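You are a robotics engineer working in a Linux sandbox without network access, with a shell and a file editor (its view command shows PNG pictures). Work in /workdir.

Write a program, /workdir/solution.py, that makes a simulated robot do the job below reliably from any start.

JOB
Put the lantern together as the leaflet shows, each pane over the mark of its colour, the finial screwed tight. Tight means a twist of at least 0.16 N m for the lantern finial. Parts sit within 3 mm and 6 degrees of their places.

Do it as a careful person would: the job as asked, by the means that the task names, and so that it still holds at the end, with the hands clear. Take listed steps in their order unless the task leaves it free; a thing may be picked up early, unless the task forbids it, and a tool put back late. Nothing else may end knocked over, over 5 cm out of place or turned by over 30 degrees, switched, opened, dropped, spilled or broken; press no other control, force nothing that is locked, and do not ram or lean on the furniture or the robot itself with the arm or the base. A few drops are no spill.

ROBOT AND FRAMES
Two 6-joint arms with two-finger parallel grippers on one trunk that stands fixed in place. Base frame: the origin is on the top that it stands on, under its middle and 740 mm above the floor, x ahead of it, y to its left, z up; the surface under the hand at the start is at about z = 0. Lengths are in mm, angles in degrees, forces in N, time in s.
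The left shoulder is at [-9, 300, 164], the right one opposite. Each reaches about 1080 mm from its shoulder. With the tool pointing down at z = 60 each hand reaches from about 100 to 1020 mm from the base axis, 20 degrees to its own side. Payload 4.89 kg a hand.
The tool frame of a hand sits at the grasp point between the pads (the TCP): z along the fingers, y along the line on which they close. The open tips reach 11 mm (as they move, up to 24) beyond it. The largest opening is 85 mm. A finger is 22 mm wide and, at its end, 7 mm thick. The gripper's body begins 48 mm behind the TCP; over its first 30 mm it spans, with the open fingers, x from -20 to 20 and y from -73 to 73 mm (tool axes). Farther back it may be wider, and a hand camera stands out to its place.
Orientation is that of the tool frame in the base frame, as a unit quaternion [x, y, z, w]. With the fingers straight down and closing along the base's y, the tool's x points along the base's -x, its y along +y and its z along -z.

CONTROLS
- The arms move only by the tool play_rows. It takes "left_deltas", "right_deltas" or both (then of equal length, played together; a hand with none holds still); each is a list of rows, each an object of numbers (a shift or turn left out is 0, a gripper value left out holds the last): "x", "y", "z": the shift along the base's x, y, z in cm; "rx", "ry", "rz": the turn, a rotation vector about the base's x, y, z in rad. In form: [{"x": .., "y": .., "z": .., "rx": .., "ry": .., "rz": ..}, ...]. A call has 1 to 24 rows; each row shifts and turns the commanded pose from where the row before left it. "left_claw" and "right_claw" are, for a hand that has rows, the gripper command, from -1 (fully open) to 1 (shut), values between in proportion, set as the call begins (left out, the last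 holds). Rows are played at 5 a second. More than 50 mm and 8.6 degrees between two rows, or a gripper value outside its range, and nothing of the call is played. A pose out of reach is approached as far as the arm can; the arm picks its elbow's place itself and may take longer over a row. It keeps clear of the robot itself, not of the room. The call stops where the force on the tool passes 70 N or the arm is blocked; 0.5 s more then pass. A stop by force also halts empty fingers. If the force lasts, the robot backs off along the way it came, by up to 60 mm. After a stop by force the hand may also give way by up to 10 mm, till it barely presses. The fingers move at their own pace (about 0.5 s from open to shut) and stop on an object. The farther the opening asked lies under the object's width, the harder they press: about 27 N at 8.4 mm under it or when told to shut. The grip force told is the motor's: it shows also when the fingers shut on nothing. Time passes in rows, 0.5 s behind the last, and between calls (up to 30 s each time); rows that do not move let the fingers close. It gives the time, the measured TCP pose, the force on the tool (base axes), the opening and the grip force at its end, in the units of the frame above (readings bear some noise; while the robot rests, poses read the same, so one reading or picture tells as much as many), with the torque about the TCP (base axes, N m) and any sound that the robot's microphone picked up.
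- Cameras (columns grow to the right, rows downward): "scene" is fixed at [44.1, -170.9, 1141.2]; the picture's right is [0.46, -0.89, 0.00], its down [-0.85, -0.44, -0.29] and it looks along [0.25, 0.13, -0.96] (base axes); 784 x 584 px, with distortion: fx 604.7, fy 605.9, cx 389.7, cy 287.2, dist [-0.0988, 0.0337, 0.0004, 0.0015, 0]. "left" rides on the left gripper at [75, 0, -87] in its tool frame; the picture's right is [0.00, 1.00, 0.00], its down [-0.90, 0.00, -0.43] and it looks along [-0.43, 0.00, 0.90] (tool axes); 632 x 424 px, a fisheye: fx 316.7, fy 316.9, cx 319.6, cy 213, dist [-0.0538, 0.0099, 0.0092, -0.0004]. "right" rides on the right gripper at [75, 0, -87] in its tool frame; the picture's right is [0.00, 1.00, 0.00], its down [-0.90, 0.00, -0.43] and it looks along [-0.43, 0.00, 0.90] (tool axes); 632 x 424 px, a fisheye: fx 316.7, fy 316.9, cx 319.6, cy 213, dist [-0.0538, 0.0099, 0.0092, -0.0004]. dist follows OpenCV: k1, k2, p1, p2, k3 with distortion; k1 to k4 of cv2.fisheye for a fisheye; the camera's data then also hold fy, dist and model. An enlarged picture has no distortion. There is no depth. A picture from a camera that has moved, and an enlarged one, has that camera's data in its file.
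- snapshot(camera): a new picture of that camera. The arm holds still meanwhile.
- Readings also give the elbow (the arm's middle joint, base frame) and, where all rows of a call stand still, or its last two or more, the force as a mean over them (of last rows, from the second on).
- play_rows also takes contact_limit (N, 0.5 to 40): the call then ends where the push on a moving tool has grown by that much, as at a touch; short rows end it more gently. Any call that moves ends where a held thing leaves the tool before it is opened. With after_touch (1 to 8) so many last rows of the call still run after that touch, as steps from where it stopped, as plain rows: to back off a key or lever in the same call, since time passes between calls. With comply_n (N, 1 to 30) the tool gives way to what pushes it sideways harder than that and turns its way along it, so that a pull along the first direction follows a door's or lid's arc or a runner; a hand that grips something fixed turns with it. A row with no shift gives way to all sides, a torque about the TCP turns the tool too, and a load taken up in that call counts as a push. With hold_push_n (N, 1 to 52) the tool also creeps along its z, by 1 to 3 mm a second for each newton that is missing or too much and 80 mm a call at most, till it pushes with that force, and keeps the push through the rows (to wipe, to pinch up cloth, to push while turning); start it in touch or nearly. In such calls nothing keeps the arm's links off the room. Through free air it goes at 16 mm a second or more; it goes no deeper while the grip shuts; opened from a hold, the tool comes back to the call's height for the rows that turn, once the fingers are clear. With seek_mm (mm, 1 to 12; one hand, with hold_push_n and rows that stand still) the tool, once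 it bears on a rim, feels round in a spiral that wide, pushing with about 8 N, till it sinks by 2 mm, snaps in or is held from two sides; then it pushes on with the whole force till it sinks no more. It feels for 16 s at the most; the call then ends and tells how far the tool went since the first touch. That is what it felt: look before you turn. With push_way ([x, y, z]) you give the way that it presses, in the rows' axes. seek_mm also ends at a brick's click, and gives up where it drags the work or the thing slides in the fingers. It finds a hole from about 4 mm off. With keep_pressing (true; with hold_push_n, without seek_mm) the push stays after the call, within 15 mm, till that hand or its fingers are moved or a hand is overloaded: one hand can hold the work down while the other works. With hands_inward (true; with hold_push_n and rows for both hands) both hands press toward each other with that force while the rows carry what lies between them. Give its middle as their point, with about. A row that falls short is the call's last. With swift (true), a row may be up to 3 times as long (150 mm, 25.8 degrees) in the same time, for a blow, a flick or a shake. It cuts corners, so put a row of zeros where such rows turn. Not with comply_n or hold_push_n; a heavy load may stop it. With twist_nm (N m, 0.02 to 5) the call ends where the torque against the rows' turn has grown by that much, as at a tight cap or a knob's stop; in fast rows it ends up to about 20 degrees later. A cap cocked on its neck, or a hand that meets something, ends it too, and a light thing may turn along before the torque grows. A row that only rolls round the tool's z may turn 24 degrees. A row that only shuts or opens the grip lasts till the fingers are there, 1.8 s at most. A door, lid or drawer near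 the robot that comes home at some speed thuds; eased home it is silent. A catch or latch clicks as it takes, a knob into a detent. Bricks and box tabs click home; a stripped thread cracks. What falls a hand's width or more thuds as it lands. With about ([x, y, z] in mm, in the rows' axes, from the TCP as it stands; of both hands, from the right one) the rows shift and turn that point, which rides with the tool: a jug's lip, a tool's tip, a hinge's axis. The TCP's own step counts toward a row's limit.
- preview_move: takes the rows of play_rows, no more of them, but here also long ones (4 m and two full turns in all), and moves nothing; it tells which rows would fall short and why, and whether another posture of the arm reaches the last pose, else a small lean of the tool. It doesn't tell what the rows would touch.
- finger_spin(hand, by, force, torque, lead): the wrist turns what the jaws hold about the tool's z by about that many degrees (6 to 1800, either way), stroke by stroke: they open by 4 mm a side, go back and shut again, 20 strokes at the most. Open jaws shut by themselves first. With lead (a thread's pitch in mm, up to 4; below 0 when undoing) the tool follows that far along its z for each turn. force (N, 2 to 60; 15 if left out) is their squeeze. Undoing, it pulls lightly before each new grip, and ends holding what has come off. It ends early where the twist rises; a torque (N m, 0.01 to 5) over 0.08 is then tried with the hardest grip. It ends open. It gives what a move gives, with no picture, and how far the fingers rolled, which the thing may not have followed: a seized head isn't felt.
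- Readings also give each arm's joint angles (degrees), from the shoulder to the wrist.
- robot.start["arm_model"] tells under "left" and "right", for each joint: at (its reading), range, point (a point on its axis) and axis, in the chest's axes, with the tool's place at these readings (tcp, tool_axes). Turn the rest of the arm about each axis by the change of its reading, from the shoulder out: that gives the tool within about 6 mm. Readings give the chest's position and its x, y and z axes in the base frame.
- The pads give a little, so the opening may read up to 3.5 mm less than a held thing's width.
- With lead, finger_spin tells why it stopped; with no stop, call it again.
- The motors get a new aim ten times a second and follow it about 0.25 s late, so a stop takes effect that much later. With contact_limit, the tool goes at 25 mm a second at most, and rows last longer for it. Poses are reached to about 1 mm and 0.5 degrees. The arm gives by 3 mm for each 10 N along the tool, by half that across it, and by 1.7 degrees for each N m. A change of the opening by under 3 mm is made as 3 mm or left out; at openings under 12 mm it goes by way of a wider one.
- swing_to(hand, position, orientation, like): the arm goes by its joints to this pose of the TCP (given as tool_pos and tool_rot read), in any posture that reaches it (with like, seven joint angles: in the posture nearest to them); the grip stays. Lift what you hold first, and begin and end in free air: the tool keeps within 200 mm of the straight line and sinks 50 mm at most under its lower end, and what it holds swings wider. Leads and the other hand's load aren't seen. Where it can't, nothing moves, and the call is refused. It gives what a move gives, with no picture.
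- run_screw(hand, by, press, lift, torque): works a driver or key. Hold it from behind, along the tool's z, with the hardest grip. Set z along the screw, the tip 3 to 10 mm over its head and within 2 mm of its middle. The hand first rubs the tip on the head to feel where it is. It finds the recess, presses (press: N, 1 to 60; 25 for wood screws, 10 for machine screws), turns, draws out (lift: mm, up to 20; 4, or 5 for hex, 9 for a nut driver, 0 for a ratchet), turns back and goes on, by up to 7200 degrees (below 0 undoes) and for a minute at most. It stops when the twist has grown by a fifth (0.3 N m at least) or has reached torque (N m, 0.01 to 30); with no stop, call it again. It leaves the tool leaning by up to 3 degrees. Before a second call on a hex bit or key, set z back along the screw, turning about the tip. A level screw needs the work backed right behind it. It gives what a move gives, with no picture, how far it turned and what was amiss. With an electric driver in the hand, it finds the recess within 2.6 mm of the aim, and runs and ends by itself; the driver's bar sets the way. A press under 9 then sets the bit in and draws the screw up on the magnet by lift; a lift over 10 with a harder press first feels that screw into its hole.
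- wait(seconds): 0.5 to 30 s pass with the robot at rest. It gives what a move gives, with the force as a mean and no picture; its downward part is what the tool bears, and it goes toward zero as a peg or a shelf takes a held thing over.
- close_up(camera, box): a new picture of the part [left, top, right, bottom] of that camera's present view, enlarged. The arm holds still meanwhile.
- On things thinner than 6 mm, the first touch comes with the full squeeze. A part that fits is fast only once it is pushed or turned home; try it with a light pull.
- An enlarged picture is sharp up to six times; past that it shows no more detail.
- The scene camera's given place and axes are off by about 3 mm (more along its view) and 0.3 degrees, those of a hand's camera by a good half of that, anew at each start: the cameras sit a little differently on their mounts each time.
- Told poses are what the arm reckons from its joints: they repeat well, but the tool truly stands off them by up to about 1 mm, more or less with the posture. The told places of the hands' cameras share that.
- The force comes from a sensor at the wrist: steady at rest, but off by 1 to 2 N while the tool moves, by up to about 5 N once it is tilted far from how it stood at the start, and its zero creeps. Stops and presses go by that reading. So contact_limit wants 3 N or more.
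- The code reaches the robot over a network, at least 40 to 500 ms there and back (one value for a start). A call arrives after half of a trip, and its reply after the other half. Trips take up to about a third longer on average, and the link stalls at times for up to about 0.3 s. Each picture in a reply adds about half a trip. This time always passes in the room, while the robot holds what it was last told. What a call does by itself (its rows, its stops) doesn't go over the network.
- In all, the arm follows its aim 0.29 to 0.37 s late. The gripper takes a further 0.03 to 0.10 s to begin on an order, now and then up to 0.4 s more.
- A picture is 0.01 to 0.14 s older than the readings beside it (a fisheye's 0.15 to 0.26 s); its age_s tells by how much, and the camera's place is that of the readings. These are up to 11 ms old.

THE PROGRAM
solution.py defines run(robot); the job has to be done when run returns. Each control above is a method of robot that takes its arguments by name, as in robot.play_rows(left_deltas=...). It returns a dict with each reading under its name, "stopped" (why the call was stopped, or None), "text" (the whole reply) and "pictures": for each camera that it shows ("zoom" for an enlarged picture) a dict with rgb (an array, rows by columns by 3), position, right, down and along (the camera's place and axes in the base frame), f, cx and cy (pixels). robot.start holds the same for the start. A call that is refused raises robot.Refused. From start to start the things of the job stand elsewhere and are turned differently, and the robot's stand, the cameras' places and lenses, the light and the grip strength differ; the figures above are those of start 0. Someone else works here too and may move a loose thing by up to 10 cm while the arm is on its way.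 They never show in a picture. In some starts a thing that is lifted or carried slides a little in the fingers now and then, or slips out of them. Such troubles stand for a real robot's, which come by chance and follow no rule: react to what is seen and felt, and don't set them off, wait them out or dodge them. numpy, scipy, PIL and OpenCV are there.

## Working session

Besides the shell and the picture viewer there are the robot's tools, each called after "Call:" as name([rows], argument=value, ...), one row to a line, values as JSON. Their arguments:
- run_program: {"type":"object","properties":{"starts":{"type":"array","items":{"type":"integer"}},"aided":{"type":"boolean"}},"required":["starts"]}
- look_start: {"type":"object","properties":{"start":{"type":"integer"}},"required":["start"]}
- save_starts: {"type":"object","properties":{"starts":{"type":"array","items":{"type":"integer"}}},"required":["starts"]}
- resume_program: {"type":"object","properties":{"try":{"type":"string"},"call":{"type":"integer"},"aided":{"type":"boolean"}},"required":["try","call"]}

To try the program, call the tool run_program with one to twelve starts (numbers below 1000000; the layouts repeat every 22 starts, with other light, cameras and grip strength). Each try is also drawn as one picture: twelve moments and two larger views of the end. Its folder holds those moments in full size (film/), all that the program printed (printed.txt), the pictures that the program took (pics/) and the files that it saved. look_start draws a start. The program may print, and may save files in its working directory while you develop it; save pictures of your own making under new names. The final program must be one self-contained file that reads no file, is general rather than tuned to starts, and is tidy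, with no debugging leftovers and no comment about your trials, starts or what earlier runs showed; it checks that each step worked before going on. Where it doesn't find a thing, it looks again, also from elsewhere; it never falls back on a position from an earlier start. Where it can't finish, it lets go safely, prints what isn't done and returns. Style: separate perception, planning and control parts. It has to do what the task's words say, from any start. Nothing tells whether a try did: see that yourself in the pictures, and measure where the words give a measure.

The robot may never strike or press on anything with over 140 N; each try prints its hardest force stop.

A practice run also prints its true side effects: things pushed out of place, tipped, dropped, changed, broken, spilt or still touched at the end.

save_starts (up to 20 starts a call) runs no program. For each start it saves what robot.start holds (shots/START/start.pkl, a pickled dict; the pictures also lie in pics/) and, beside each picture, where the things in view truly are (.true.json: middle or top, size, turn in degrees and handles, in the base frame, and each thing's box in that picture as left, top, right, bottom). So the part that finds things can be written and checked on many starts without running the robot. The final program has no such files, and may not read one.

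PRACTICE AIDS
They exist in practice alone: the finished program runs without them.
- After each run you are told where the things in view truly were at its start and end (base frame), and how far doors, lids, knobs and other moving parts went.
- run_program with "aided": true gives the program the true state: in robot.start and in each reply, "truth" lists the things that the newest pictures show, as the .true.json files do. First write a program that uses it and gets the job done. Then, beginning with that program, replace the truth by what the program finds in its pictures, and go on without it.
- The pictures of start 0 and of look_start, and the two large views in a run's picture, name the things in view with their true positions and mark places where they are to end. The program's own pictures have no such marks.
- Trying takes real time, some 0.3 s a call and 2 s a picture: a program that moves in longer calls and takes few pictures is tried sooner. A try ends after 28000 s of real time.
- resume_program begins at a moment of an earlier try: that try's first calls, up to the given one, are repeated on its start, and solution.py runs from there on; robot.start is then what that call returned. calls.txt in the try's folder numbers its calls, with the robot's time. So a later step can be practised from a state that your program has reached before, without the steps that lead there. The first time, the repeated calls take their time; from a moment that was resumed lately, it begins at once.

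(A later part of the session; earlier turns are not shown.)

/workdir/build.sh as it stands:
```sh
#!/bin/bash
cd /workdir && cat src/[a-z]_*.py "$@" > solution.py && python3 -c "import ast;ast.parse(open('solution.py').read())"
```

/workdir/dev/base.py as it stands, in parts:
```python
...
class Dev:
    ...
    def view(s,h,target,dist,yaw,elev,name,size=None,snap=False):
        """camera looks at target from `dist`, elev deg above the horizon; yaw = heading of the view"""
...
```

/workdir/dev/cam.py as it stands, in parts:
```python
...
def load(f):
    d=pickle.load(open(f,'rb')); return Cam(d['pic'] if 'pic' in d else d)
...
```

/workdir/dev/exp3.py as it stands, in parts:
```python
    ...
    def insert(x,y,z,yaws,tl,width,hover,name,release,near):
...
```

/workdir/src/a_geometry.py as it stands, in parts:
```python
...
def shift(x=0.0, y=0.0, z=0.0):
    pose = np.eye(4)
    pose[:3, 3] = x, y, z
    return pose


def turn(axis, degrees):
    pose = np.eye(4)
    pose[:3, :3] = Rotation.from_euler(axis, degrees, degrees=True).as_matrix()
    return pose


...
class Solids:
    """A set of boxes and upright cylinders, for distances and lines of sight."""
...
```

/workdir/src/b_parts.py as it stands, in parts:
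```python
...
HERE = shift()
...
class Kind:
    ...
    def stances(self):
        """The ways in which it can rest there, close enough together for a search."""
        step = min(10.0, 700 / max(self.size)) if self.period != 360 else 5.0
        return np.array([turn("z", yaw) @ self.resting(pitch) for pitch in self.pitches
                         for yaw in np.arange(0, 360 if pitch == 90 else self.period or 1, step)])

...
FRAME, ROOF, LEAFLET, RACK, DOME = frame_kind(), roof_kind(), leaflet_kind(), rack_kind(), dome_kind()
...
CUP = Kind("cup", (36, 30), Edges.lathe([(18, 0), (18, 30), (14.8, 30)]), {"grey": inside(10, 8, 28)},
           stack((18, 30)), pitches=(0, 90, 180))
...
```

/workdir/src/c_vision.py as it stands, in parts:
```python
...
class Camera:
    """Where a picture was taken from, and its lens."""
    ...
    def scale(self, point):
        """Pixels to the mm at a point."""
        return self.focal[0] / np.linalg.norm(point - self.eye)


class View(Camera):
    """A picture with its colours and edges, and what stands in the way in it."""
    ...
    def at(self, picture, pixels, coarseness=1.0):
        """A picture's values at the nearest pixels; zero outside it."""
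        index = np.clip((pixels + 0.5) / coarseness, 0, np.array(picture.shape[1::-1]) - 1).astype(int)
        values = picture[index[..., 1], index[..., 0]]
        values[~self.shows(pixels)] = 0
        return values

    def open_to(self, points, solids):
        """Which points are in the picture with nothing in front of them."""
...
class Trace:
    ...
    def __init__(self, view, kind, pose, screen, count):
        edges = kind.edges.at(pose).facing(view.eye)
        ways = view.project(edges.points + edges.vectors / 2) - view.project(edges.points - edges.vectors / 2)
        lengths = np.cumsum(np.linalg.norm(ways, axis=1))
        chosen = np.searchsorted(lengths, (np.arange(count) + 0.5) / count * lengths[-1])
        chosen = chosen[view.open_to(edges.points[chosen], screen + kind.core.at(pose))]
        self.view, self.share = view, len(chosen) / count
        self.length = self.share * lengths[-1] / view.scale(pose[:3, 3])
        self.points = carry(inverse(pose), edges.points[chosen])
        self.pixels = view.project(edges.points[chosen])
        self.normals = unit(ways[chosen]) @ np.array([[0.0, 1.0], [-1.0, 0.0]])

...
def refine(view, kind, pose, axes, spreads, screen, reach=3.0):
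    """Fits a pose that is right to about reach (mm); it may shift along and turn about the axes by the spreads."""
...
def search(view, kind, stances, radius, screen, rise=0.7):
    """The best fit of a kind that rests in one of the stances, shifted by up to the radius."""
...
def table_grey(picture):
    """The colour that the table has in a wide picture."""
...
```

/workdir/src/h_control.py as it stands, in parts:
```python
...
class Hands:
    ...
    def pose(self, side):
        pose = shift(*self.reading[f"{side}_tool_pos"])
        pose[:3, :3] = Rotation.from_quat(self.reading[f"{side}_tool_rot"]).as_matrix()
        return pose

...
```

```bash
cd /workdir; cat src/f_room.py src/g_plan.py
```

```text
# ============================================================================ planning: ways through the room

SIDES = ("left", "right")
WALL_X = 740.0
JOINT_MARGIN = 4.0


def other(side):
    return SIDES[1 - SIDES.index(side)]


def gap_between(centres, radii, other_centres, other_radii):
    """The narrowest gap between two sets of balls."""
    squares = ((centres ** 2).sum(-1)[..., None] + (other_centres ** 2).sum(-1)[..., None, :]
               - 2 * centres @ np.swapaxes(other_centres, -1, -2))
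    return (np.sqrt(np.maximum(squares, 0.0)) - radii[:, None] - other_radii).min((-1, -2))


@dataclass
class Load:
    side: str
    thing: Thing
    grip: np.ndarray


class Room:
    """Everything that the arms have to keep clear of, and ways that do so."""

    SHOULDER, UPPER_ARM, FOREARM = 5, 12, 23    # where these end among an arm's balls

    def __init__(self, start):
        chest = np.array(start["chest position"])
        self.arms = {side: Arm(start["arm_model"][side], chest) for side in SIDES}
        self.hands = dict.fromkeys(SIDES, hand_balls(FULL_OPENING))    # with what they carry
        self.things, self.load = [], None
        self.table = None    # the part of it that things were seen to stand on, once the tall ones are known
        self.trunk = (Solids.cylinder(HERE, 50, (0, 90)) + Solids.box(HERE, (-120, 64), (-31, 31), (80, 112))
                      + Solids.cylinder(shift(-20, 0, 100) @ turn("y", -12.8), 26, (0, 690))
                      + Solids.box(HERE, (-210, -60), (-70, 70), (750, 1100)))
        for arm in self.arms.values():
            foot = shift(*arm.base[:2])
            self.trunk += Solids.cylinder(foot, 76, (0, 60)) + Solids.cylinder(foot, 61, (0, 232))

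    def all_of(self, kind):
        return [thing for thing in self.things if thing.kind is kind]

    def solids(self, without=()):
        return sum((thing.solids() for thing in self.things if thing not in without), Solids())

    def outline_table(self):
        feet = [thing.solids().rims()[:, :2] for thing in self.things] + [self.trunk.poses[self.trunk.rounds, :2, 3]]
        self.table = Delaunay(np.vstack(feet))

    def group(self, thing):
        """A thing with all that it carries or is carried by."""
        carrier = thing.carrier or thing
        return [member for member in self.things if carrier in (member, member.carrier)]

    def relocate(self, thing, pose):
        change = pose @ inverse(thing.pose)
        for member in self.group(thing):
            member.pose = change @ member.pose

    def pane_in(self, slot):
        return next((thing for thing in self.things if thing.kind in PANES.values() and distance(thing.pose, slot) < 22), None)

    def take(self, side, thing, grip):
        self.things.remove(thing)
        self.load, thing.carrier = Load(side, thing, grip), None
        rims = carry(inverse(grip), thing.kind.solids.rims())
        self.hands[side] = np.vstack([hand_balls(HANDLING[thing.kind].width), np.pad(rims, ((0, 0), (0, 1)), constant_values=2)])

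    def let_go(self, pose=None, carrier=None):
        """Notes that the hand is empty, and where its load is now if that is known."""
        load, self.load = self.load, None
        self.hands[load.side] = hand_balls(HANDLING[load.thing.kind].width + NARROW_LEEWAY)
        if pose is not None:
            load.thing.pose, load.thing.carrier = pose, carrier
            self.things.append(load.thing)

    def clearance(self, side, joints, hand=None, solids=None):
        """For each posture, the room to spare from things, the table and the robot's own body."""
        arm = self.arms[side]
        usable = ((joints > arm.limits[:, 0] + JOINT_MARGIN) & (joints < arm.limits[:, 1] - JOINT_MARGIN)).all(-1)
        usable &= (joints[..., 2] > 12) & (joints[..., 2] < 156) & (np.abs(joints[..., 4] - 90) < 68)
        spare = np.full(usable.shape, -np.inf)
        if not usable.any():
            return spare
        centres, radii = arm.balls(joints[usable], self.hands[side] if hand is None else hand)
        margins = np.full(len(radii), 1.5)
        margins[:self.FOREARM] = 8
        margins[:self.SHOULDER] = 0
        gaps = (solids or self.solids()).distance(centres) - margins
        gaps = np.minimum(gaps, np.minimum(WALL_X - centres[..., 0], centres[..., 2] + np.where(radii > 10, -4, 30)))
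        far = slice(self.SHOULDER, None)
        gaps[:, far] = np.minimum(gaps[:, far], self.trunk.distance(centres[:, far]) - 11)
        own = gap_between(centres[:, :self.UPPER_ARM], radii[:self.UPPER_ARM], centres[:, self.FOREARM:], radii[self.FOREARM:])
        spare[usable] = np.minimum((gaps - radii).min(1), own - 28)
        return spare

    def from_other(self, side, joints, other_joints):
        """For each posture, the room to spare from the other arm in the given posture."""
        return gap_between(*self.arms[side].balls(joints, self.hands[side]),
                           *self.arms[other(side)].balls(other_joints, self.hands[other(side)])) - 25

    def pans(self, side, now):
        """The range that the first joint can turn through before the shoulder meets a thing."""
        if self.table is None:
            return now[0], now[0]
        arm = self.arms[side]
        joints = np.tile(now, (171, 1))
        joints[1:, 0] = np.linspace(*arm.limits[0], 170)
        centres, radii = arm.balls(joints, self.hands[side])
        gaps = (self.solids().distance(centres[:, :self.SHOULDER]) - radii[:self.SHOULDER]).min(1)
        blocked = joints[gaps < min(gaps[0], 0.0), 0]
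        return blocked[blocked < now[0]].max(initial=-160.0) + 2, blocked[blocked > now[0]].min(initial=160.0) - 2

    def _swing(self, side, start, goal):
        """The postures along a move by the joints, at most one row apart."""
        poses = self.arms[side].poses(np.linspace(start, goal, 21))
        rows = np.maximum(distance(poses[:-1], poses[1:]) / 40, angle_between(poses[:-1], poses[1:]) / 7.4) + 1e-6
        along = np.r_[0.0, np.cumsum(rows)]
        share = np.interp(np.linspace(0, along[-1], int(np.ceil(along[-1])) + 1), along, np.linspace(0, 1, 21))
        return start + share[:, None] * (goal - start)

    def _detours(self, side, start, goal):
        """Lists of postures to pass between two others, the short ways first."""
        arm = self.arms[side]
        ends = arm.poses(np.array([start, goal]))
        yield []
        for height in ends[:, 2, 3].max() + np.array([0, 40, 90, 160, 250]):
            raised = ends.copy()
            raised[:, 2, 3] = height
            yield list(arm.joints(raised))
        for height, out in itertools.product((330, 450, 580), (400, 280, 560)):
            raised = ends.copy()
            raised[:, 2, 3] = np.maximum(np.minimum(raised[:, 2, 3] + 100, height), raised[:, 2, 3])
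            first, last = arm.joints(raised)
            drawn_in = arm.posture(0, out, height)
            yield [first] + [np.r_[end[0], drawn_in[1:5], end[5]] for end in (first, last)] + [last]
            yield [np.r_[end[0], drawn_in[1:5], end[5]] for end in (start, goal)]

    def route(self, side, start, goal, other_joints):
        """Postures that lead from start to goal clear of everything, or None."""
        def spare(joints):
            return np.minimum(self.clearance(side, joints, solids=solids), self.from_other(side, joints, other_joints))

        solids = self.solids()
        at_start, at_goal = spare(np.array([start, goal]))
        if not at_goal > min(at_start - 2, 0):
            return None
        fallback = None
        for vias in self._detours(side, start, goal):
            corners = [start, *vias, goal]
            if np.isnan(corners).any():
                continue
            way = np.concatenate([self._swing(side, a, b)[1:] for a, b in zip(corners, corners[1:])
                                  if np.abs(a - b).max() > 0.2] or [goal[None]])
            fine = np.stack([(np.vstack([start, way[:-1]]) + way) / 2, way], 1).reshape(-1, 6)
            count = np.arange(len(fine))
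            room = spare(fine)
            if (room > np.minimum(20, np.minimum(at_start + 3 * count, at_goal + 3 * count[::-1]) - 2)).all():
                return way
            merit = np.minimum(room, 20).mean()
            if room.min() > min(at_start, at_goal, 2) - 2 and (fallback is None or merit > fallback[0] + 1):
                fallback = merit, way
        return fallback and fallback[1]


# ============================================================================ planning: grips and moves

GRIP_TILTS = (0, 15, 30, 40, 45, 50, 60, 75, 90, 105, 120, 135, 180)    # of the hand against the part's axis
STEEPEST = 50.0    # the most that a hand leans over the table
WIDE_LEEWAY, NARROW_LEEWAY = 20.0, 9.0    # how much wider than a part the fingers open to take it, and to let go


def grips(kind):
    """The ways to hold a part, as poses of the tool in the part's frame."""
    handling, (width, height) = HANDLING[kind], kind.size
    for tilt in GRIP_TILTS:
        pinch = height - handling.pinch if tilt > 120 and 180 in kind.pitches else handling.pinch
        over_table = {0: pinch, 90: width / 2, 180: height - pinch}
        depths = [(over_table[pitch] - 2 - 11 * np.sin(slant)) / np.cos(slant) for pitch in kind.pitches
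                  if (slant := np.radians(abs(pitch - tilt))) < np.radians(STEEPEST + 1)]
        for flip in (0, 180) if depths else ():
            yield (shift(z=pinch) @ turn("y", -tilt) @ FINGERS_DOWN @ turn("z", flip)
                   @ shift(z=min(*depths, 10.0) - finger_reach(handling.width)))


@dataclass(eq=False)
class Place:
    """Where a thing may rest, in any of several poses."""
    poses: np.ndarray
    carrier: Thing = None
    cost: float = 0.0

    @property
    def final(self):
        return self.carrier is not None and self.carrier.kind is FRAME


@dataclass(eq=False)
class Hold:
    """How a hand holds a thing at a place, and the straight way out from there."""
    side: str
    grip: np.ndarray
    place: Place
    pose: np.ndarray
    lift: np.ndarray
    postures: np.ndarray
    cost: float


class Planner:
    """Plans for the room and the arms as they are at one moment."""

    def __init__(self, room, postures):
        self.room, self.postures = room, postures
        self.pans = {side: room.pans(side, postures[side]) for side in SIDES}
        self.parkings = functools.cache(self._parkings)

    def _parkings(self, side):
        """Postures in which an arm can wait: the present one, then others from its own side inward."""
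        now, (low, high) = self.postures[side], self.pans[side]
        low, high = min(max(low, -75), high), max(min(high, 75), low)
        options = np.array([self.room.arms[side].posture(pan, out, height)
                            for pan in np.linspace(low, high, int((high - low) / 15) + 2)
                            for out, height in ((380, 380), (270, 520), (460, 640), (180, 640))])
        options[:, 5] = np.clip(now[5], -90, 90)
        return [now, *options[self.room.clearance(side, options) > 0]]

    def homes(self, side):
        """Postures to withdraw to, the best first."""
        return sorted(self.parkings(side)[1:], key=lambda parking: np.abs(parking - (-20, -15, 98, 0, 0, 0))[:3].sum())

    def other_can_yield(self, side, postures):
        return any(self.room.from_other(side, postures, parking).min() > 0 for parking in self.parkings(other(side)))

    def journey(self, side, goal, onward=()):
        """A way for the other arm to step aside, and one to the goal, from which the onward postures are free."""
        here, (there, *parkings) = self.postures[side], self.parkings(other(side))
        needed, passed = np.vstack([goal, *onward]), np.linspace(here, goal, 12)

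        def merit(parking):
            spare = [min(self.room.from_other(side, postures, parking).min(), 150) for postures in (needed, passed)]
            return sum(spare) - 0.2 * np.abs(parking - there).max()

        for parking in [there, *sorted(parkings, key=merit, reverse=True)[:10]]:
            if self.room.from_other(side, needed, parking).min() > 0:
                way = self.room.route(side, here, goal, parking)
                if way is not None:
                    aside = way[:0] if parking is there else self.room.route(other(side), there, parking, here)
                    if aside is not None:
                        return aside, way
        return None

    def _reachable(self, side, postures, hand=None, solids=None):
        low, high = self.pans[side]
        within = (postures[..., :1] >= low) & (postures[..., :1] <= high)
        return self.room.clearance(side, np.where(within, postures, np.nan), hand, solids)

    def viewpoints(self, side, point, away):
        """Postures that show the point to a hand from that far away, each unlike the ones before."""
        load = self.room.load
        back = shift(-100 if load and load.side == side and load.thing.kind is ROOF else 0, 0, -away)
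        for slant in (0, 30, 55):
            tools = np.array([shift(*point) @ turn("z", yaw) @ turn("y", slant) @ FINGERS_DOWN @ turn("z", roll) @ back
                              for yaw in range(0, 360, 30) for roll in ((0, 90, 180, 270) if slant else (0,))])
            postures = self.room.arms[side].joints(tools)
            usable = [k for k in np.flatnonzero(self._reachable(side, postures) > 0) if self.other_can_yield(side, postures[[k]])]
            chosen = sorted(usable, key=lambda k: np.abs(postures[k] - self.postures[side]).max())[:1]
            while len(chosen) < min(3, len(usable)):
                chosen.append(max(usable, key=lambda k: angle_between(tools[chosen], tools[k]).min()))
            yield from postures[chosen]

    def hold(self, thing, place, side, grip):
        """The best way for a hand to have the thing at a place with that grip, or None."""
        handling, arm = HANDLING[thing.kind], self.room.arms[side]
        poses, tools = place.poses, place.poses @ grip
        slant = 180 - lean(tools[0])
        if slant > (handling.tilt if place.final else STEEPEST) + 4:
            return None
        solids, body = self.room.solids(without=[thing]), thing.kind.solids.at(poses[0])
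        top = (solids if place.final else solids + body).top(poses[0, :3, 3], 110)
        lifts = np.tile(max(70.0, top + 22 - body.rims()[:, 2].min()) * UP, (len(poses), 1))
        if slant > 5 and not place.final:
            lifts = np.vstack([lifts, tools[:, :3, 2] * lifts[:, 2:] / tools[:, 2:3, 2]])
            poses, tools = np.vstack([poses, poses]), np.vstack([tools, tools])
        lines = twist(np.pad(np.linspace(0 * lifts, lifts, 4).reshape(-1, 3), ((0, 0), (0, 3)))).reshape(4, -1, 4, 4) @ tools
        postures = arm.joints(lines)
        hand = hand_balls(handling.width + (NARROW_LEEWAY if place.final else WIDE_LEEWAY))
        spare = self._reachable(side, postures, hand, solids).min(0)
        holds = []
        for k in np.flatnonzero((spare > 0) & (np.ptp(postures[..., 5], axis=0) < 90)):
            hidden = not place.final and solids.hide(thing.kind.middle(poses[k])[None], carry(lines[-1, k], [HAND_CAMERA]))[0]
            across = max(0.0, -arm.side * tools[k, 1, 3])
            cost = (0.6 * slant + across / 30 + np.hypot(*lifts[k, :2]) / 40 + 15 * hidden - min(spare[k], 15)
                    + 15 * arm.strain(postures[:, k]).max() + np.abs(postures[-1, k] - self.postures[side]).max() / 60)
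            holds.append(Hold(side, grip, place, poses[k], shift(*lifts[k]), postures[:, k], cost))
        holds.sort(key=lambda hold: hold.cost)
        return next((hold for hold in holds if self.other_can_yield(side, hold.postures)), None)

    def seats(self, kind):
        """The free places for a part in the lantern."""
        handling, frame = HANDLING[kind], self.room.all_of(FRAME)[0]
        base = self.room.all_of(handling.base)[0].pose @ shift(z=handling.seat)
        if kind not in PANES.values():
            return [Place(kind.alike(base), frame)]
        grooves = [base @ turn("z", 45 * k) @ shift(GROOVE_APOTHEM) @ turn("z", 90)
                   for k, colour in enumerate(MARK_COLOURS) if PANES[colour] is kind]
        return [Place(kind.alike(groove), frame) for groove in grooves if not self.room.pane_in(groove)]

    def stopovers(self, thing):
        """Places where a part can be set down, to be taken anew in another way or by the other hand."""
        kind, solids = thing.kind, self.room.solids(without=[thing])
        if kind in PANES.values():
            return [Place(kind.alike(slot), rack) for rack in self.room.all_of(RACK)
                    for slot in rack.pose @ RACK_SLOTS if not self.room.pane_in(slot)]
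        points = spread(np.arange(150, 700, 20), np.arange(-700, 700, 20), [15])
        points = points[(self.room.table.find_simplex(points[:, :2]) >= 0)]
        elbow_room = np.minimum((solids + self.room.trunk).distance(points) - kind.size[0] / 2, 100)
        from_bases = np.array([np.linalg.norm(points[:, :2] - arm.base[:2], axis=1) for arm in self.room.arms.values()])
        costs = (100 - elbow_room) / 4 + np.abs(from_bases - 480).min(0) / 20 + np.linalg.norm(points - thing.middle(), axis=1) / 60
        costs[elbow_room < 25] = np.inf
        places = []
        for _ in range(8):
            best = costs.argmin()
            if np.isfinite(costs[best]):
                spot = shift(*points[best, :2])
                places.append(Place(kind.alike(spot), cost=costs[best]))
                places += [Place((spot @ turn("z", yaw) @ kind.resting(90))[None], cost=costs[best])
                           for yaw in range(0, 360, 30) if 90 in kind.pitches]
                costs[np.linalg.norm(points - points[best], axis=1) < 90] = np.inf
        return places

    def _mover(self, thing):
        """A function that gives the cheapest single move of the thing from a place to one of some others."""
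        options = list(grips(thing.kind))
        hold = functools.cache(lambda place, side, k: self.hold(thing, place, side, options[k]))

        def cheapest(origin, targets):
            moves = [(source.cost + target.cost + place.cost, source)
                     for side in SIDES for k in range(len(options)) for place in targets
                     if (target := hold(place, side, k)) and (source := hold(origin, side, k))]
            return min(moves, key=lambda move: move[0], default=None)
        return cheapest

    def _stages(self, thing, cheapest):
        """The seats, then the places one move away from those, and so on."""
        stage, rest = self.seats(thing.kind), None
        while stage:
            yield stage
            rest = self.stopovers(thing) if rest is None else rest
            moves = {place: move for place in rest if (move := cheapest(place, stage))}
            for place, move in moves.items():
                place.cost += move[0]
            rest = [place for place in rest if place not in moves]
            stage = sorted(moves, key=lambda place: place.cost)

    def first_move(self, things):
        """The first of the fewest moves that fit one of the things: that thing and the hold to take it with; or None."""
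        movers = [self._mover(thing) for thing in things]
        origins = [Place(thing.kind.alike(thing.pose)) for thing in things]
        for stages in itertools.zip_longest(*map(self._stages, things, movers), fillvalue=[]):
            moves = [(move[0], thing, move[1]) for thing, cheapest, origin, stage in zip(things, movers, origins, stages)
                     if (move := cheapest(origin, stage))]
            if moves:
                return min(moves, key=lambda move: move[0])[1:]
        return None

    def next_hold(self, onward=True):
        """Where best to bring the thing in the hand: on towards its seat, or just down; or None."""
        load = self.room.load
        stages = self._stages(load.thing, self._mover(load.thing)) if onward else [self.stopovers(load.thing)]
        for stage in stages:
            holds = [hold for place in stage if (hold := self.hold(load.thing, place, load.side, load.grip))]
            if holds:
                return min(holds, key=lambda hold: hold.cost + hold.place.cost)
        return None
```

```bash
cd /workdir; cat src/h_control.py src/i_job.py
```

```text
# ============================================================================ control

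class Setback(Exception):
    """A step that did not go as planned and is worth another attempt."""


class Stuck(Exception):
    """A step that cannot be carried out as things stand."""


class Hands:
    """The robot's controls, in poses instead of rows."""

    def __init__(self, robot):
        self.robot = robot
        self.reading = robot.start

    def pose(self, side):
        pose = shift(*self.reading[f"{side}_tool_pos"])
        pose[:3, :3] = Rotation.from_quat(self.reading[f"{side}_tool_rot"]).as_matrix()
        return pose

    def joints(self, side):
        return np.delete(np.array(self.reading[f"{side}_joint angles"], float), 2)

    def opening(self, side):
        return float(self.reading[f"{side}_width"])

    def _play(self, side, rows, opening=None, **options):
        if opening is not None:
            options[f"{side}_claw"] = float(np.clip(1 - opening / 42.5, -1, 1))
        self.reading = self.robot.play_rows(**{f"{side}_deltas": rows}, **options)
        return self.reading["stopped"]

    def follow(self, side, poses, opening=None, **options):
        """Takes the tool through the poses and tells why it was stopped, if it was."""
        for batch in np.array_split(poses, (len(poses) + 19) // 20):
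            now = self.pose(side)
            batch = np.concatenate([now[None], blend(now, batch[0], 48.0, 8.4), batch[1:]])
            shifts = np.diff(batch[:, :3, 3], axis=0) / 10
            turns = Rotation.from_matrix(batch[1:, :3, :3] @ np.swapaxes(batch[:-1, :3, :3], 1, 2)).as_rotvec()
            rows = [dict(zip(("x", "y", "z", "rx", "ry", "rz"), map(float, row))) for row in np.hstack([shifts, turns])]
            if stopped := self._play(side, (rows + [{}, {}])[:24], opening, **options):
                return stopped
        return None

    def move(self, side, goal, step=20.0, **options):
        return self.follow(side, blend(self.pose(side), goal, step), **options)

    def grip(self, side, opening):
        self._play(side, [{}] * 4, opening)
        return self.opening(side)

    def spin(self, side, degrees, torque):
        """Screws what is between the fingers in, or out; tells whether the torque was reached."""
        self.reading = self.robot.finger_spin(hand=side, by=degrees, force=15, torque=torque,
                                              lead=float(np.sign(degrees)) * THREAD_PITCH)
        return "torque asked" in (self.reading["stopped"] or "")


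class Mover:
    """Moves the arms along planned ways, and notices when a held part is lost."""

    def __init__(self, hands, room):
        self.hands, self.room = hands, room
        self.last_load_at = None

    def planner(self):
        return Planner(self.room, {side: self.hands.joints(side) for side in SIDES})

    def check(self, stopped):
        load = self.room.load
        if load and self.hands.opening(load.side) < max(1.0, HANDLING[load.thing.kind].width - 8):
            self.room.let_go()
            self.last_load_at = self.hands.pose(load.side)[:3, 3]
            raise Setback("it slipped out of the fingers")
        if stopped:
            raise Setback(stopped)

    def try_to_go(self, side, goal, onward=(), opening=None):
        """Brings an arm into a posture, if there is a way, with the other arm clear of the onward ones too."""
        if opening is not None:
            self.room.hands[side] = hand_balls(opening)
        journey = self.planner().journey(side, goal, onward)
        if journey is None:
            return False
        aside, way = journey
        if len(aside):
            self.check(self.hands.follow(other(side), self.room.arms[other(side)].poses(aside)))
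        self.check(self.hands.follow(side, self.room.arms[side].poses(way), opening))
        return True

    def go(self, hold, opening=None):
        """Brings a hand to the upper end of a hold's straight way."""
        for _ in range(2):
            if self.try_to_go(hold.side, hold.postures[-1], hold.postures, opening):
                return
            self.withdraw()
        raise Setback("there is no free way")

    def withdraw(self):
        for side in sorted(SIDES, key=lambda side: -self.hands.joints(side)[0]):
            any(self.try_to_go(side, home) for home in self.planner().homes(side)[:4])

    def slide(self, side, goal, step=15.0):
        self.check(self.hands.move(side, goal, step))

    def feel(self, side, goal):
        """Moves gently towards the goal and tells whether something was touched on the way."""
        stopped = self.hands.move(side, goal, 3.0, contact_limit=6)
        touched = "as much as was asked" in (stopped or "")
        self.check(None if touched else stopped)
        return touched

    @contextlib.contextmanager
    def reaching(self, side, above):
        """Begins at a pose and goes straight back to it, whatever happens below."""
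        self.slide(side, above)
        try:
            yield
        finally:
            self.slide(side, above)


# ============================================================================ the job: looking about

TALL_THINGS = [LEAFLET, ROOF, FRAME, RACK, RACK]
SMALL_THINGS = [DOME, CANDLE, FINIAL, CUP]
# Out and up, and how far the wrist is pitched, swung and rolled; none of them turns the shoulder.
OUTLOOKS = [(340, 450, 10, 0, 0), (400, 450, -25, 0, 0), (400, 450, 0, 0, 100), (400, 450, 0, 0, -100),
            (280, 560, -10, 25, 0), (280, 560, -10, -25, 0), (520, 400, -45, 0, 0)]


class Scout:
    """Takes the cameras to where they can see, and keeps the room up to date."""

    def __init__(self, eyes, mover, room):
        self.eyes, self.mover, self.room = eyes, mover, room

    def _outlooks(self):
        """Moves both hands from one high outlook to the next, and gives what they see."""
        for out, height, pitch, swing, roll in OUTLOOKS:
            moved = []
            for side, arm in self.room.arms.items():
                pan = self.mover.hands.joints(side)[0]
                if self.mover.try_to_go(side, arm.posture(pan, out, height) + (0, 0, 0, pitch, swing, roll or pan)):
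                    moved.append(side)
            yield [self.eyes.wide(side) for side in moved]

    def _looks(self, side, point, away=190):
        """Moves a hand, later the other one, from one viewpoint of a point to the next, and names it."""
        for hand in (side, other(side)):
            for posture in self.mover.planner().viewpoints(hand, point, away):
                if self.mover.try_to_go(hand, posture):
                    yield hand

    def _nearer_side(self, point):
        return SIDES[int(point[1] < 0)]

    def _note(self, fit):
        thing = Thing(fit.kind, fit.pose)
        self.room.things.append(thing)
        if fit.kind is RACK:
            self.room.things += [Thing(pane, slot, thing) for pane, slot in zip(PANES.values(), fit.pose @ RACK_SLOTS)]
            self.eyes.read_rack(self.eyes.close(fit.view.side, fit.pose[:3, 3] + 60 * UP, 240), thing)
        return thing

    def survey(self):
        """Finds the things on the table, and how the cameras sit."""
        for side in SIDES:
            pose = self.mover.hands.pose(side)
            self.mover.try_to_go(side, self.room.arms[side].joints(shift(z=max(0, 370 - pose[2, 3])) @ pose))
        missing, sightings = TALL_THINGS + SMALL_THINGS, []
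        for count, views in enumerate(self._outlooks()):
            for kind in list(missing):
                if kind in TALL_THINGS or (count > 0 and missing[0] in SMALL_THINGS):
                    if fit := self.eyes.discover(views, kind, 4):
                        missing.remove(kind)
                        sightings.append((self._note(fit), fit.view))
            if not missing or (count >= 3 and missing[0] in SMALL_THINGS):
                break
        else:
            raise Stuck(f"the {missing[0].name} is not to be seen")
        self.room.outline_table()
        self.calibrate()
        for thing, view in sightings:
            if thing.kind is not FRAME and view.side in self.eyes.corrections:
                view.pose = view.pose @ self.eyes.corrections[view.side]
                fit = refine(view, thing.kind, thing.pose, shift(*thing.middle()), (8, 8, 0.7, 0, 0, 4), self.eyes.screen([thing]), 6)
                if fit.good:
                    self.room.relocate(thing, fit.pose)
        for kind in missing:
            self.find(kind)

    def calibrate(self):
        """Calibrates each camera that is not yet, and can get over the lantern."""
        mark = next((roof for roof in self.room.all_of(ROOF) if roof.fitted), self.room.all_of(FRAME)[0])
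        for side in SIDES:
            fits = []
            for posture in () if side in self.eyes.corrections else self.mover.planner().viewpoints(side, mark.middle(), 150):
                if self.mover.try_to_go(side, posture, opening=FULL_OPENING) and (fit := self._sight(side, mark)):
                    fits = [earlier for earlier in fits if distance(earlier.pose, fit.pose) < 12] + [fit]
                if len(fits) == 3:
                    self.eyes.corrections[side], pose = calibration(fits, self.eyes.screen([mark]) + mark.kind.core.at(fit.pose))
                    self.room.relocate(mark, pose)
                    break

    def _sight(self, side, thing):
        """Notes where a thing is, if the hand sees it from where it stands, in its place or moved."""
        fit = self.eyes.measure(side, thing)
        if not fit.good and fit.share > 0.25 and not thing.fitted:
            fit = self.eyes.discover([self.eyes.wide(side)], thing.kind, 3, self.room.group(thing))
        if not (fit and fit.good):
            return None
        fit.pose = thing.kind.nearest_alike(fit.pose, thing.pose)
        self.room.relocate(thing, fit.pose)
        if thing.kind is RACK:
            self.eyes.read_rack(fit.view, thing)
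        return fit

    def locate(self, side, thing):
        """Measures a thing from where the hand is or, failing that, from elsewhere."""
        looks = itertools.chain([side], self._looks(side, thing.middle()))
        if not any(self._sight(hand, thing) for hand in itertools.islice(looks, 6)):
            self.find(thing.kind, thing)

    def find(self, kind, thing=None, near=None):
        """Searches the table for a kind; if a known thing of it is given, that one has gone from its place."""
        if kind in PANES.values():
            return self._find_pane(kind)
        spots = sorted(spread((220, 450), (-560, -280, 0, 280, 560), [0]), key=lambda spot: np.linalg.norm(spot - near)
                       if near is not None else 0)
        for spot in spots:
            for side in itertools.islice(self._looks(self._nearer_side(spot), spot, 330), 2):
                fit = self.eyes.discover([self.eyes.wide(side)], kind, 4, self.room.group(thing) if thing else ())
                if fit and thing:
                    return self.room.relocate(thing, kind.nearest_alike(fit.pose, thing.pose))
                if fit:
                    return self._note(fit)
        raise Stuck(f"the {kind.name} is not to be found")

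    def _find_pane(self, kind):
        for rack in self.room.all_of(RACK) * 2:
            for side in itertools.islice(self._looks(self._nearer_side(rack.middle()), rack.middle()), 3):
                self._sight(side, rack)
                if any(not pane.fitted for pane in self.room.all_of(kind)):
                    return
        raise Stuck(f"no {kind.name} is to be found")

    def confirm(self, side, thing):
        """Whether a part is seen to sit where it was put."""
        for hand in itertools.islice(itertools.chain([side], self._looks(side, thing.middle())), 7):
            fit = self.eyes.confirm(hand, thing)
            if fit.good and np.linalg.norm(thing.kind.middle(fit.pose) - thing.middle()) < 3 and lean(fit.pose) < 5:
                return True
        return False


# ============================================================================ the job: fitting the parts

ATTEMPTS = 12    # moves and setbacks for one part
FINIAL_TORQUE = 0.24


class Fitter:
    """Takes the parts and puts them in their places."""

    def __init__(self, scout, mover, room):
        self.scout, self.mover, self.room = scout, mover, room
        self.hands, self.eyes = mover.hands, scout.eyes

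    def fit(self, kind):
        for _ in range(ATTEMPTS):
            try:
                if self.room.load is None:
                    self._fetch(kind)
                hold = self.mover.planner().next_hold() or self.mover.planner().next_hold(onward=False)
                if hold is None:
                    raise Stuck(f"there is no place for the {kind.name}")
                self._place(hold)
                if hold.place.final:
                    return
            except Setback as setback:
                print(f"{kind.name}: {setback}")
        raise Stuck(f"the {kind.name} could not be fitted")

    def put_away(self):
        """Sets down what is still held."""
        for _ in range(3):
            with contextlib.suppress(Setback):
                if self.room.load and (hold := self.mover.planner().next_hold(onward=False)):
                    self._place(hold)

    def _fetch(self, kind):
        if all(thing.fitted for thing in self.room.all_of(kind)):
            self.scout.find(kind, near=self.mover.last_load_at)
        self.scout.calibrate()
        loose = [thing for thing in self.room.all_of(kind) if not thing.fitted]
        move = self.mover.planner().first_move(loose)
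        if move is None:
            self.mover.withdraw()
            self.scout.locate(SIDES[int(loose[0].pose[1, 3] < 0)], loose[0].carrier or loose[0])
            raise Setback("no way to fit it is known")
        thing, hold = move
        side, width = hold.side, HANDLING[kind].width
        self.mover.go(hold, width + WIDE_LEEWAY)
        self.scout.locate(side, thing.carrier or thing)
        pose = kind.nearest_alike(thing.pose, hold.pose)
        if thing not in self.room.all_of(kind) or distance(pose, hold.pose) > 7 or angle_between(pose, hold.pose) > 10:
            raise Setback("it is not where it was")
        self._return_to(hold)
        with self.mover.reaching(side, hold.lift @ pose @ hold.grip):
            if self.mover.feel(side, pose @ hold.grip):
                raise Setback("the fingers met something on the way down")
            if not max(1.0, width - 5) < self.hands.grip(side, 0) < width + 4:
                self.hands.grip(side, width + WIDE_LEEWAY)
                raise Setback("the fingers did not close on it")
            self.room.take(side, thing, hold.grip)

    def _return_to(self, hold):
        now, above = self.hands.pose(hold.side), hold.lift @ hold.pose @ hold.grip
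        if distance(now, above) > 5 or angle_between(now, above) > 5:
            self.mover.go(hold)

    def _grip_as_seen(self):
        load, fit = self.room.load, self.eyes.in_hand()
        return inverse(fit.pose) @ self.hands.pose(load.side) if fit.good else load.grip

    def _place(self, hold):
        side, thing, pose = hold.side, self.room.load.thing, hold.pose
        handling = HANDLING[thing.kind]
        self.mover.go(hold)
        if base := self.room.all_of(handling.base)[0] if hold.place.final else hold.place.carrier:
            on_base = inverse(base.pose) @ pose
            self.scout.locate(side, base)
            pose = base.pose @ on_base
            if distance(pose, hold.pose) > 5 or angle_between(pose, hold.pose) > 5:
                raise Setback(f"the {base.kind.name} is not where it was")
            self._return_to(hold)
        screwed = hold.place.final and thing.kind is FINIAL
        rest, grip = shift(z=THREAD_LENGTH * screwed) @ pose, self._grip_as_seen()
        with self.mover.reaching(side, hold.lift @ pose @ grip):
            self.mover.feel(side, shift(z=-3) @ rest @ grip)
            if base and self._height_over(rest, grip) > 2 and self._height_over(rest, self._grip_as_seen()) > 2:
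                raise Setback("it does not go home")
            if screwed:
                self._screw()
            self.hands.grip(side, handling.width + NARROW_LEEWAY)
            self.room.let_go(pose, hold.place.carrier)
        if hold.place.final and not self.scout.confirm(side, thing):
            self.room.things.remove(thing)
            raise Setback("it is not seen in its place")

    def _height_over(self, pose, grip):
        return (self.hands.pose(self.room.load.side) @ inverse(grip))[2, 3] - pose[2, 3]

    def _screw(self):
        side = self.room.load.side
        for _ in range(5):
            if self.hands.spin(side, 900, FINIAL_TORQUE):
                return
        raise Stuck("the finial does not get tight")


def run(robot):
    hands, room = Hands(robot), Room(robot.start)
    mover = Mover(hands, room)
    scout = Scout(Eyes(robot, hands, room), mover, room)
    fitter = Fitter(scout, mover, room)
    to_do = list(STEPS)
    try:
        scout.survey()
        while to_do:
            fitter.fit(to_do[0])
            del to_do[0]
    except (Stuck, Setback, robot.Refused) as trouble:
        print(f"Stopped: {trouble}. Not done: {', '.join(kind.name for kind in to_do)}.")
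    with contextlib.suppress(Stuck, Setback, robot.Refused):
        fitter.put_away()
        mover.withdraw()
```

```bash
cd /workdir; cat dev/log.py dev/lib.py
```

```text
# ---- development logging (not part of the final program)
import time as _time
_LOG = open("log.txt", "w", buffering=1)
_ST = {"truth": None, "n": 0, "pic": 0, "t0": _time.time()}
_NAMES = {"cup": "candle cup", "rack": "pane holder", "leaflet": "leaflet"}


def _log(*a):
    print(f"[{_ST['n']}]", *a, file=_LOG)


def _r(v, n=1):
    return np.round(np.asarray(v, float), n).tolist()


def _true(kind, point):
    name = _NAMES.get(kind.name, "lantern " + kind.name.split()[-1])
    c = [t for t in _ST["truth"] or [] if t["name"] == name]
    return min(c, key=lambda t: np.linalg.norm(np.array(t["centre"]) - point), default=None)


def _fit(f):
    if f is None:
        return "None"
    m = f.kind.middle(f.pose)
    s = f"{f.kind.name} {_r(m)} yaw{heading(f.pose, 2 if 45 < lean(f.pose) < 135 else 0):.1f} lean{lean(f.pose):.1f} s{f.support:.2f} p{f.paint:.2f} v{f.share:.2f} m{f.merit:.0f} {'GOOD' if f.good else 'bad'} pic{getattr(f.view, 'n', '')}"
    t = _true(f.kind, m)
    if t:
        c = carry(f.pose, [(0, 0, {"candle": 35.5}.get(f.kind.name, f.kind.size[1] / 2))])[0]
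        s += f" err{_r(c - t['centre'])} T(yaw{t['yaw']:.0f} tilt{t['tilt']})"
    return s


class _Robot:
    def __init__(self, robot):
        self._robot, self.start, self.Refused = robot, robot.start, robot.Refused

    def __getattr__(self, name):
        def call(**k):
            out = getattr(self._robot, name)(**k)
            _ST["n"] += 1
            _ST["truth"] = out.get("truth") or _ST["truth"]
            if out.get("stopped") and "as much as was asked" not in out["stopped"] or out.get("sound"):
                _log("  STOP", name, out.get("stopped"), out.get("sound"))
            return out
        return call


def _wrap(owner, name, after):
    inner = owner[name] if isinstance(owner, dict) else getattr(owner, name)

    def outer(*a, **k):
        try:
            out = inner(*a, **k)
        except (Setback, Stuck) as e:
            _log(f"  !{name} {type(e).__name__} {e}")
            raise
        text = after(out, *a, **k)
        if text:
            _log(text)
        return out
    owner.__setitem__(name, outer) if isinstance(owner, dict) else setattr(owner, name, outer)


def _tag(view, eyes, side, picture):
    view.n = _ST["n"]


def _hand(out, eyes):
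    load = eyes.room.load
    d = untwist(inverse(eyes.hands.pose(load.side) @ inverse(load.grip)) @ out.pose)
    return f"  in_hand d{_r(d)} " + _fit(out)


_wrap(Eyes, "_view", _tag)
_wrap(globals(), "search", lambda f, *a, **k: "  search " + _fit(f))
_wrap(globals(), "read_slot", lambda f, *a, **k: "    slot " + _fit(f))
_wrap(globals(), "calibration", lambda o, *a: f"calibration {_r(untwist(o[0]), 2)} {_r(o[1][:3, 3])}")
_wrap(Eyes, "in_hand", _hand)
_wrap(Eyes, "confirm", lambda f, e, s, t: f"  confirm d{_r(f.kind.middle(f.pose) - t.middle())} " + _fit(f))
_wrap(Mover, "try_to_go", lambda o, m, side, goal, *a, **k: None if o else f"  NO WAY {side} {_r(goal, 0)} from {_r(m.hands.joints(side), 0)} other {_r(m.hands.joints(other(side)), 0)}")
_wrap(Mover, "feel", lambda o, m, side, goal: f"  feel {side} touched={o} off{_r(m.hands.pose(side)[:3, 3] - goal[:3, 3])} F{m.hands.reading[side + '_force']}")
_wrap(Mover, "slide", lambda o, m, side, goal, *a: f"  slide off{_r(m.hands.pose(side)[:3, 3] - goal[:3, 3])} {angle_between(m.hands.pose(side), goal):.2f}" if distance(m.hands.pose(side), goal) > 0.45 else None)
_wrap(Hands, "grip", lambda o, h, side, w: f"  grip {w} -> {o}")
_wrap(Hands, "spin", lambda o, h, side, *a: f"  spin {o} z{h.pose(side)[2, 3]} rolled {h.reading.get('fingers rolled')} T{h.reading[side + '_ft_torque']} {h.reading['stopped']}")
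_wrap(Planner, "first_move", lambda o, *a: f"PICK {o[0].kind.name} {o[1].side} at {_r(o[0].middle(), 0)} tilt{180 - lean(o[1].grip):.0f} cost{o[1].cost:.0f} q{_r(o[1].postures[0], 0)} t={_time.time() - _ST['t0']:.0f}" if o else "PICK none")
_wrap(Planner, "next_hold", lambda o, *a, **k: f"PUT final={o.place.final} {_r(o.pose[:3, 3], 0)} lean{lean(o.pose):.0f} cost{o.cost:.0f} q{_r(o.postures[0], 0)}" if o else "PUT none")
for _name in ("_fetch", "_place"):
    _wrap(Fitter, _name, lambda *a: None)
_wrap(Scout, "survey", lambda o, s: "SURVEY " + "; ".join(f"{t.kind.name} {_r(t.middle()[:2], 0)}" for t in s.room.things))
_plain_run = run


def run(robot):
    _plain_run(_Robot(robot))
    _log(f"END t={_time.time() - _ST['t0']:.0f}")
import sys,glob,json,pickle,time
sys.path.insert(0,'/workdir/dev')
for f in sorted(glob.glob('/workdir/src/[a-z]_*.py')): exec(compile(open(f).read(),f,'exec'))
from PIL import Image
from cam import save,grid
def pic(f):
    if f.endswith('.pkl'):
        d=pickle.load(open(f,'rb')); return d['pic']
    p=json.load(open(f[:-4]+'.json')); p['rgb']=np.array(Image.open(f).convert('RGB')); return p
def draw(view,rgb,kind,pose,col=(0,255,0),screen=None,r=3,im=None):
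    im=rgb.copy() if im is None else im
    t=Trace(view,kind,pose,screen or Solids(),320)
    off=view.edge_offsets(t.pixels,t.normals,4) if len(t.pixels) else []
    for (u,v),o in zip(t.pixels,off): cv2.circle(im,(int(round(u*4)),int(round(v*4))),r,col if abs(o)<2 else (255,0,255),-1,cv2.LINE_AA,2)
    return im
```

```bash
cd /workdir; python3 - <<'E'
import re
p='src/c_vision.py'; s=open(p).read()
s=s.replace("""        lengths = np.cumsum(np.linalg.norm(ways, axis=1))
        chosen = np.searchsorted(lengths, (np.arange(count) + 0.5) / count * lengths[-1])
        chosen = chosen[view.open_to(edges.points[chosen], screen + kind.core.at(pose))]
        self.view, self.share = view, len(chosen) / count
        self.length = self.share * lengths[-1] / view.scale(pose[:3, 3])
""","""        lengths = np.linalg.norm(ways, axis=1)
        chosen = np.searchsorted(lengths.cumsum(), (np.arange(count) + 0.5) / count * lengths.sum())
        chosen = chosen[chosen < len(lengths)]
        chosen = chosen[view.open_to(edges.points[chosen], screen + kind.core.at(pose))]
        self.view, self.share = view, len(chosen) / count
        self.length = self.share * lengths.sum() / view.scale(pose[:3, 3])
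""")
open(p,'w').write(s)
E
cat > /tmp/t.py <<'E'
import sys; sys.path.insert(0,'/workdir/dev')
from lib import *
d=pickle.load(open('/workdir/shots/6/start.pkl','rb'))
p=d['pictures']['left']
v=View(p,Camera(p).pose,table_grey(p))
t=time.time()
f=search(v,LEAFLET,shift(600,0)@LEAFLET.stances(),150,Solids()); print(f.pose,f.support,time.time()-t)
f=search(v,CUP,shift(-600,3000)@CUP.stances(),20,Solids()); print(f.pose,f.support,time.time()-t)
f=refine(v,LEAFLET,shift(600,0)@turn('z',90),HERE,(1,1,1,1,1,1),Solids()); print(f.support)
f=refine(v,LEAFLET,shift(800,0)@turn('z',90),HERE,(1,1,1,1,1,1),Solids()); print(f.support)
f=refine(v,LEAFLET,shift(800,0)@turn('z',-90),HERE,(1,1,1,1,1,1),Solids()); print(f.support)
f=refine(v,LEAFLET,shift(0,0)@turn('z',-90),HERE,(1,1,1,1,1,1),Solids()); print(f.support)
E
python3 /tmp/t.py; ./build.sh dev/log.py
```

```text
[[-4.22618262e-01 -9.06307787e-01  0.00000000e+00  7.12500000e+02]
 [ 9.06307787e-01 -4.22618262e-01  0.00000000e+00 -7.50000000e+01]
 [ 0.00000000e+00  0.00000000e+00  1.00000000e+00  0.00000000e+00]
 [ 0.00000000e+00  0.00000000e+00  0.00000000e+00  1.00000000e+00]] 0.0 0.5377554893493652
[[ 1.00e+00  0.00e+00  0.00e+00 -6.20e+02]
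 [ 0.00e+00  1.00e+00  0.00e+00  2.98e+03]
 [ 0.00e+00  0.00e+00  1.00e+00  0.00e+00]
 [ 0.00e+00  0.00e+00  0.00e+00  1.00e+00]] 0.0 0.641613245010376
0.0
0.0
0.14012738853503184
0.0
```

Call:
run_program(starts=[6], aided=true)

```text
start 6: the program ran to its end; ended at 1043 s after 305 calls; force stops 0; side effects: none; picture: runs/023_start6/film.png
truly, at the start (base frame, mm): lantern frame middle [313.0, 198.0, 58.0], turned 6.0 degrees; lantern pane middle [249.0, 21.0, 58.0], turned 36.0 degrees; lantern pane middle [388.0, 386.0, 58.0], turned 9.0 degrees; lantern roof middle [305.0, 673.0, 61.0], turned 93.0 degrees; lantern pane middle [396.0, 339.0, 58.0], turned 9.0 degrees; lantern pane middle [221.0, 60.0, 58.0], turned 36.0 degrees; lantern candle middle [166.0, -269.0, 36.0], turned 171.0 degrees; lantern pane middle [381.0, 434.0, 58.0], turned 9.0 degrees; lantern pane middle [277.0, -18.0, 58.0], turned 36.0 degrees; lantern pane middle [374.0, 481.0, 58.0], turned 9.0 degrees; candle cup middle [414.0, -194.0, 15.0], turned 87.0 degrees; lantern dome middle [334.0, -322.0, 17.0], turned 4.0 degrees; lantern pane middle [305.0, -57.0, 58.0], turned 36.0 degrees; lantern finial middle [493.0, -6.0, 13.0], turned -3.0 degrees; pane holder middle [385.0, 410.0, 14.0], turned -81.0 degrees; leaflet middle [607.0, 317.0, 133.0], turned -108.0 degrees
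truly, at the end (base frame, mm): lantern frame middle [313.0, 198.0, 58.0], turned 6.0 degrees; lantern pane middle [320.0, 136.0, 70.0], turned -174.0 degrees; lantern pane middle [275.0, 149.0, 70.0], turned -39.0 degrees; lantern roof middle [313.0, 198.0, 168.0], turned 7.0 degrees; lantern pane middle [306.0, 259.0, 70.0], turned 6.0 degrees; lantern pane middle [361.0, 159.0, 70.0], turned 50.0 degrees; lantern pane middle [352.0, 247.0, 70.0], turned 140.0 degrees; lantern pane middle [265.0, 236.0, 70.0], turned 51.0 degrees; lantern dome middle [313.0, 198.0, 199.0], turned 42.0 degrees; lantern finial middle [313.0, 198.0, 235.0], turned 94.0 degrees; leaflet middle [607.0, 317.0, 133.0], turned -108.0 degrees; pane holder middle [385.0, 410.0, 14.0], turned -81.0 degrees
dome: it is not where it was
```

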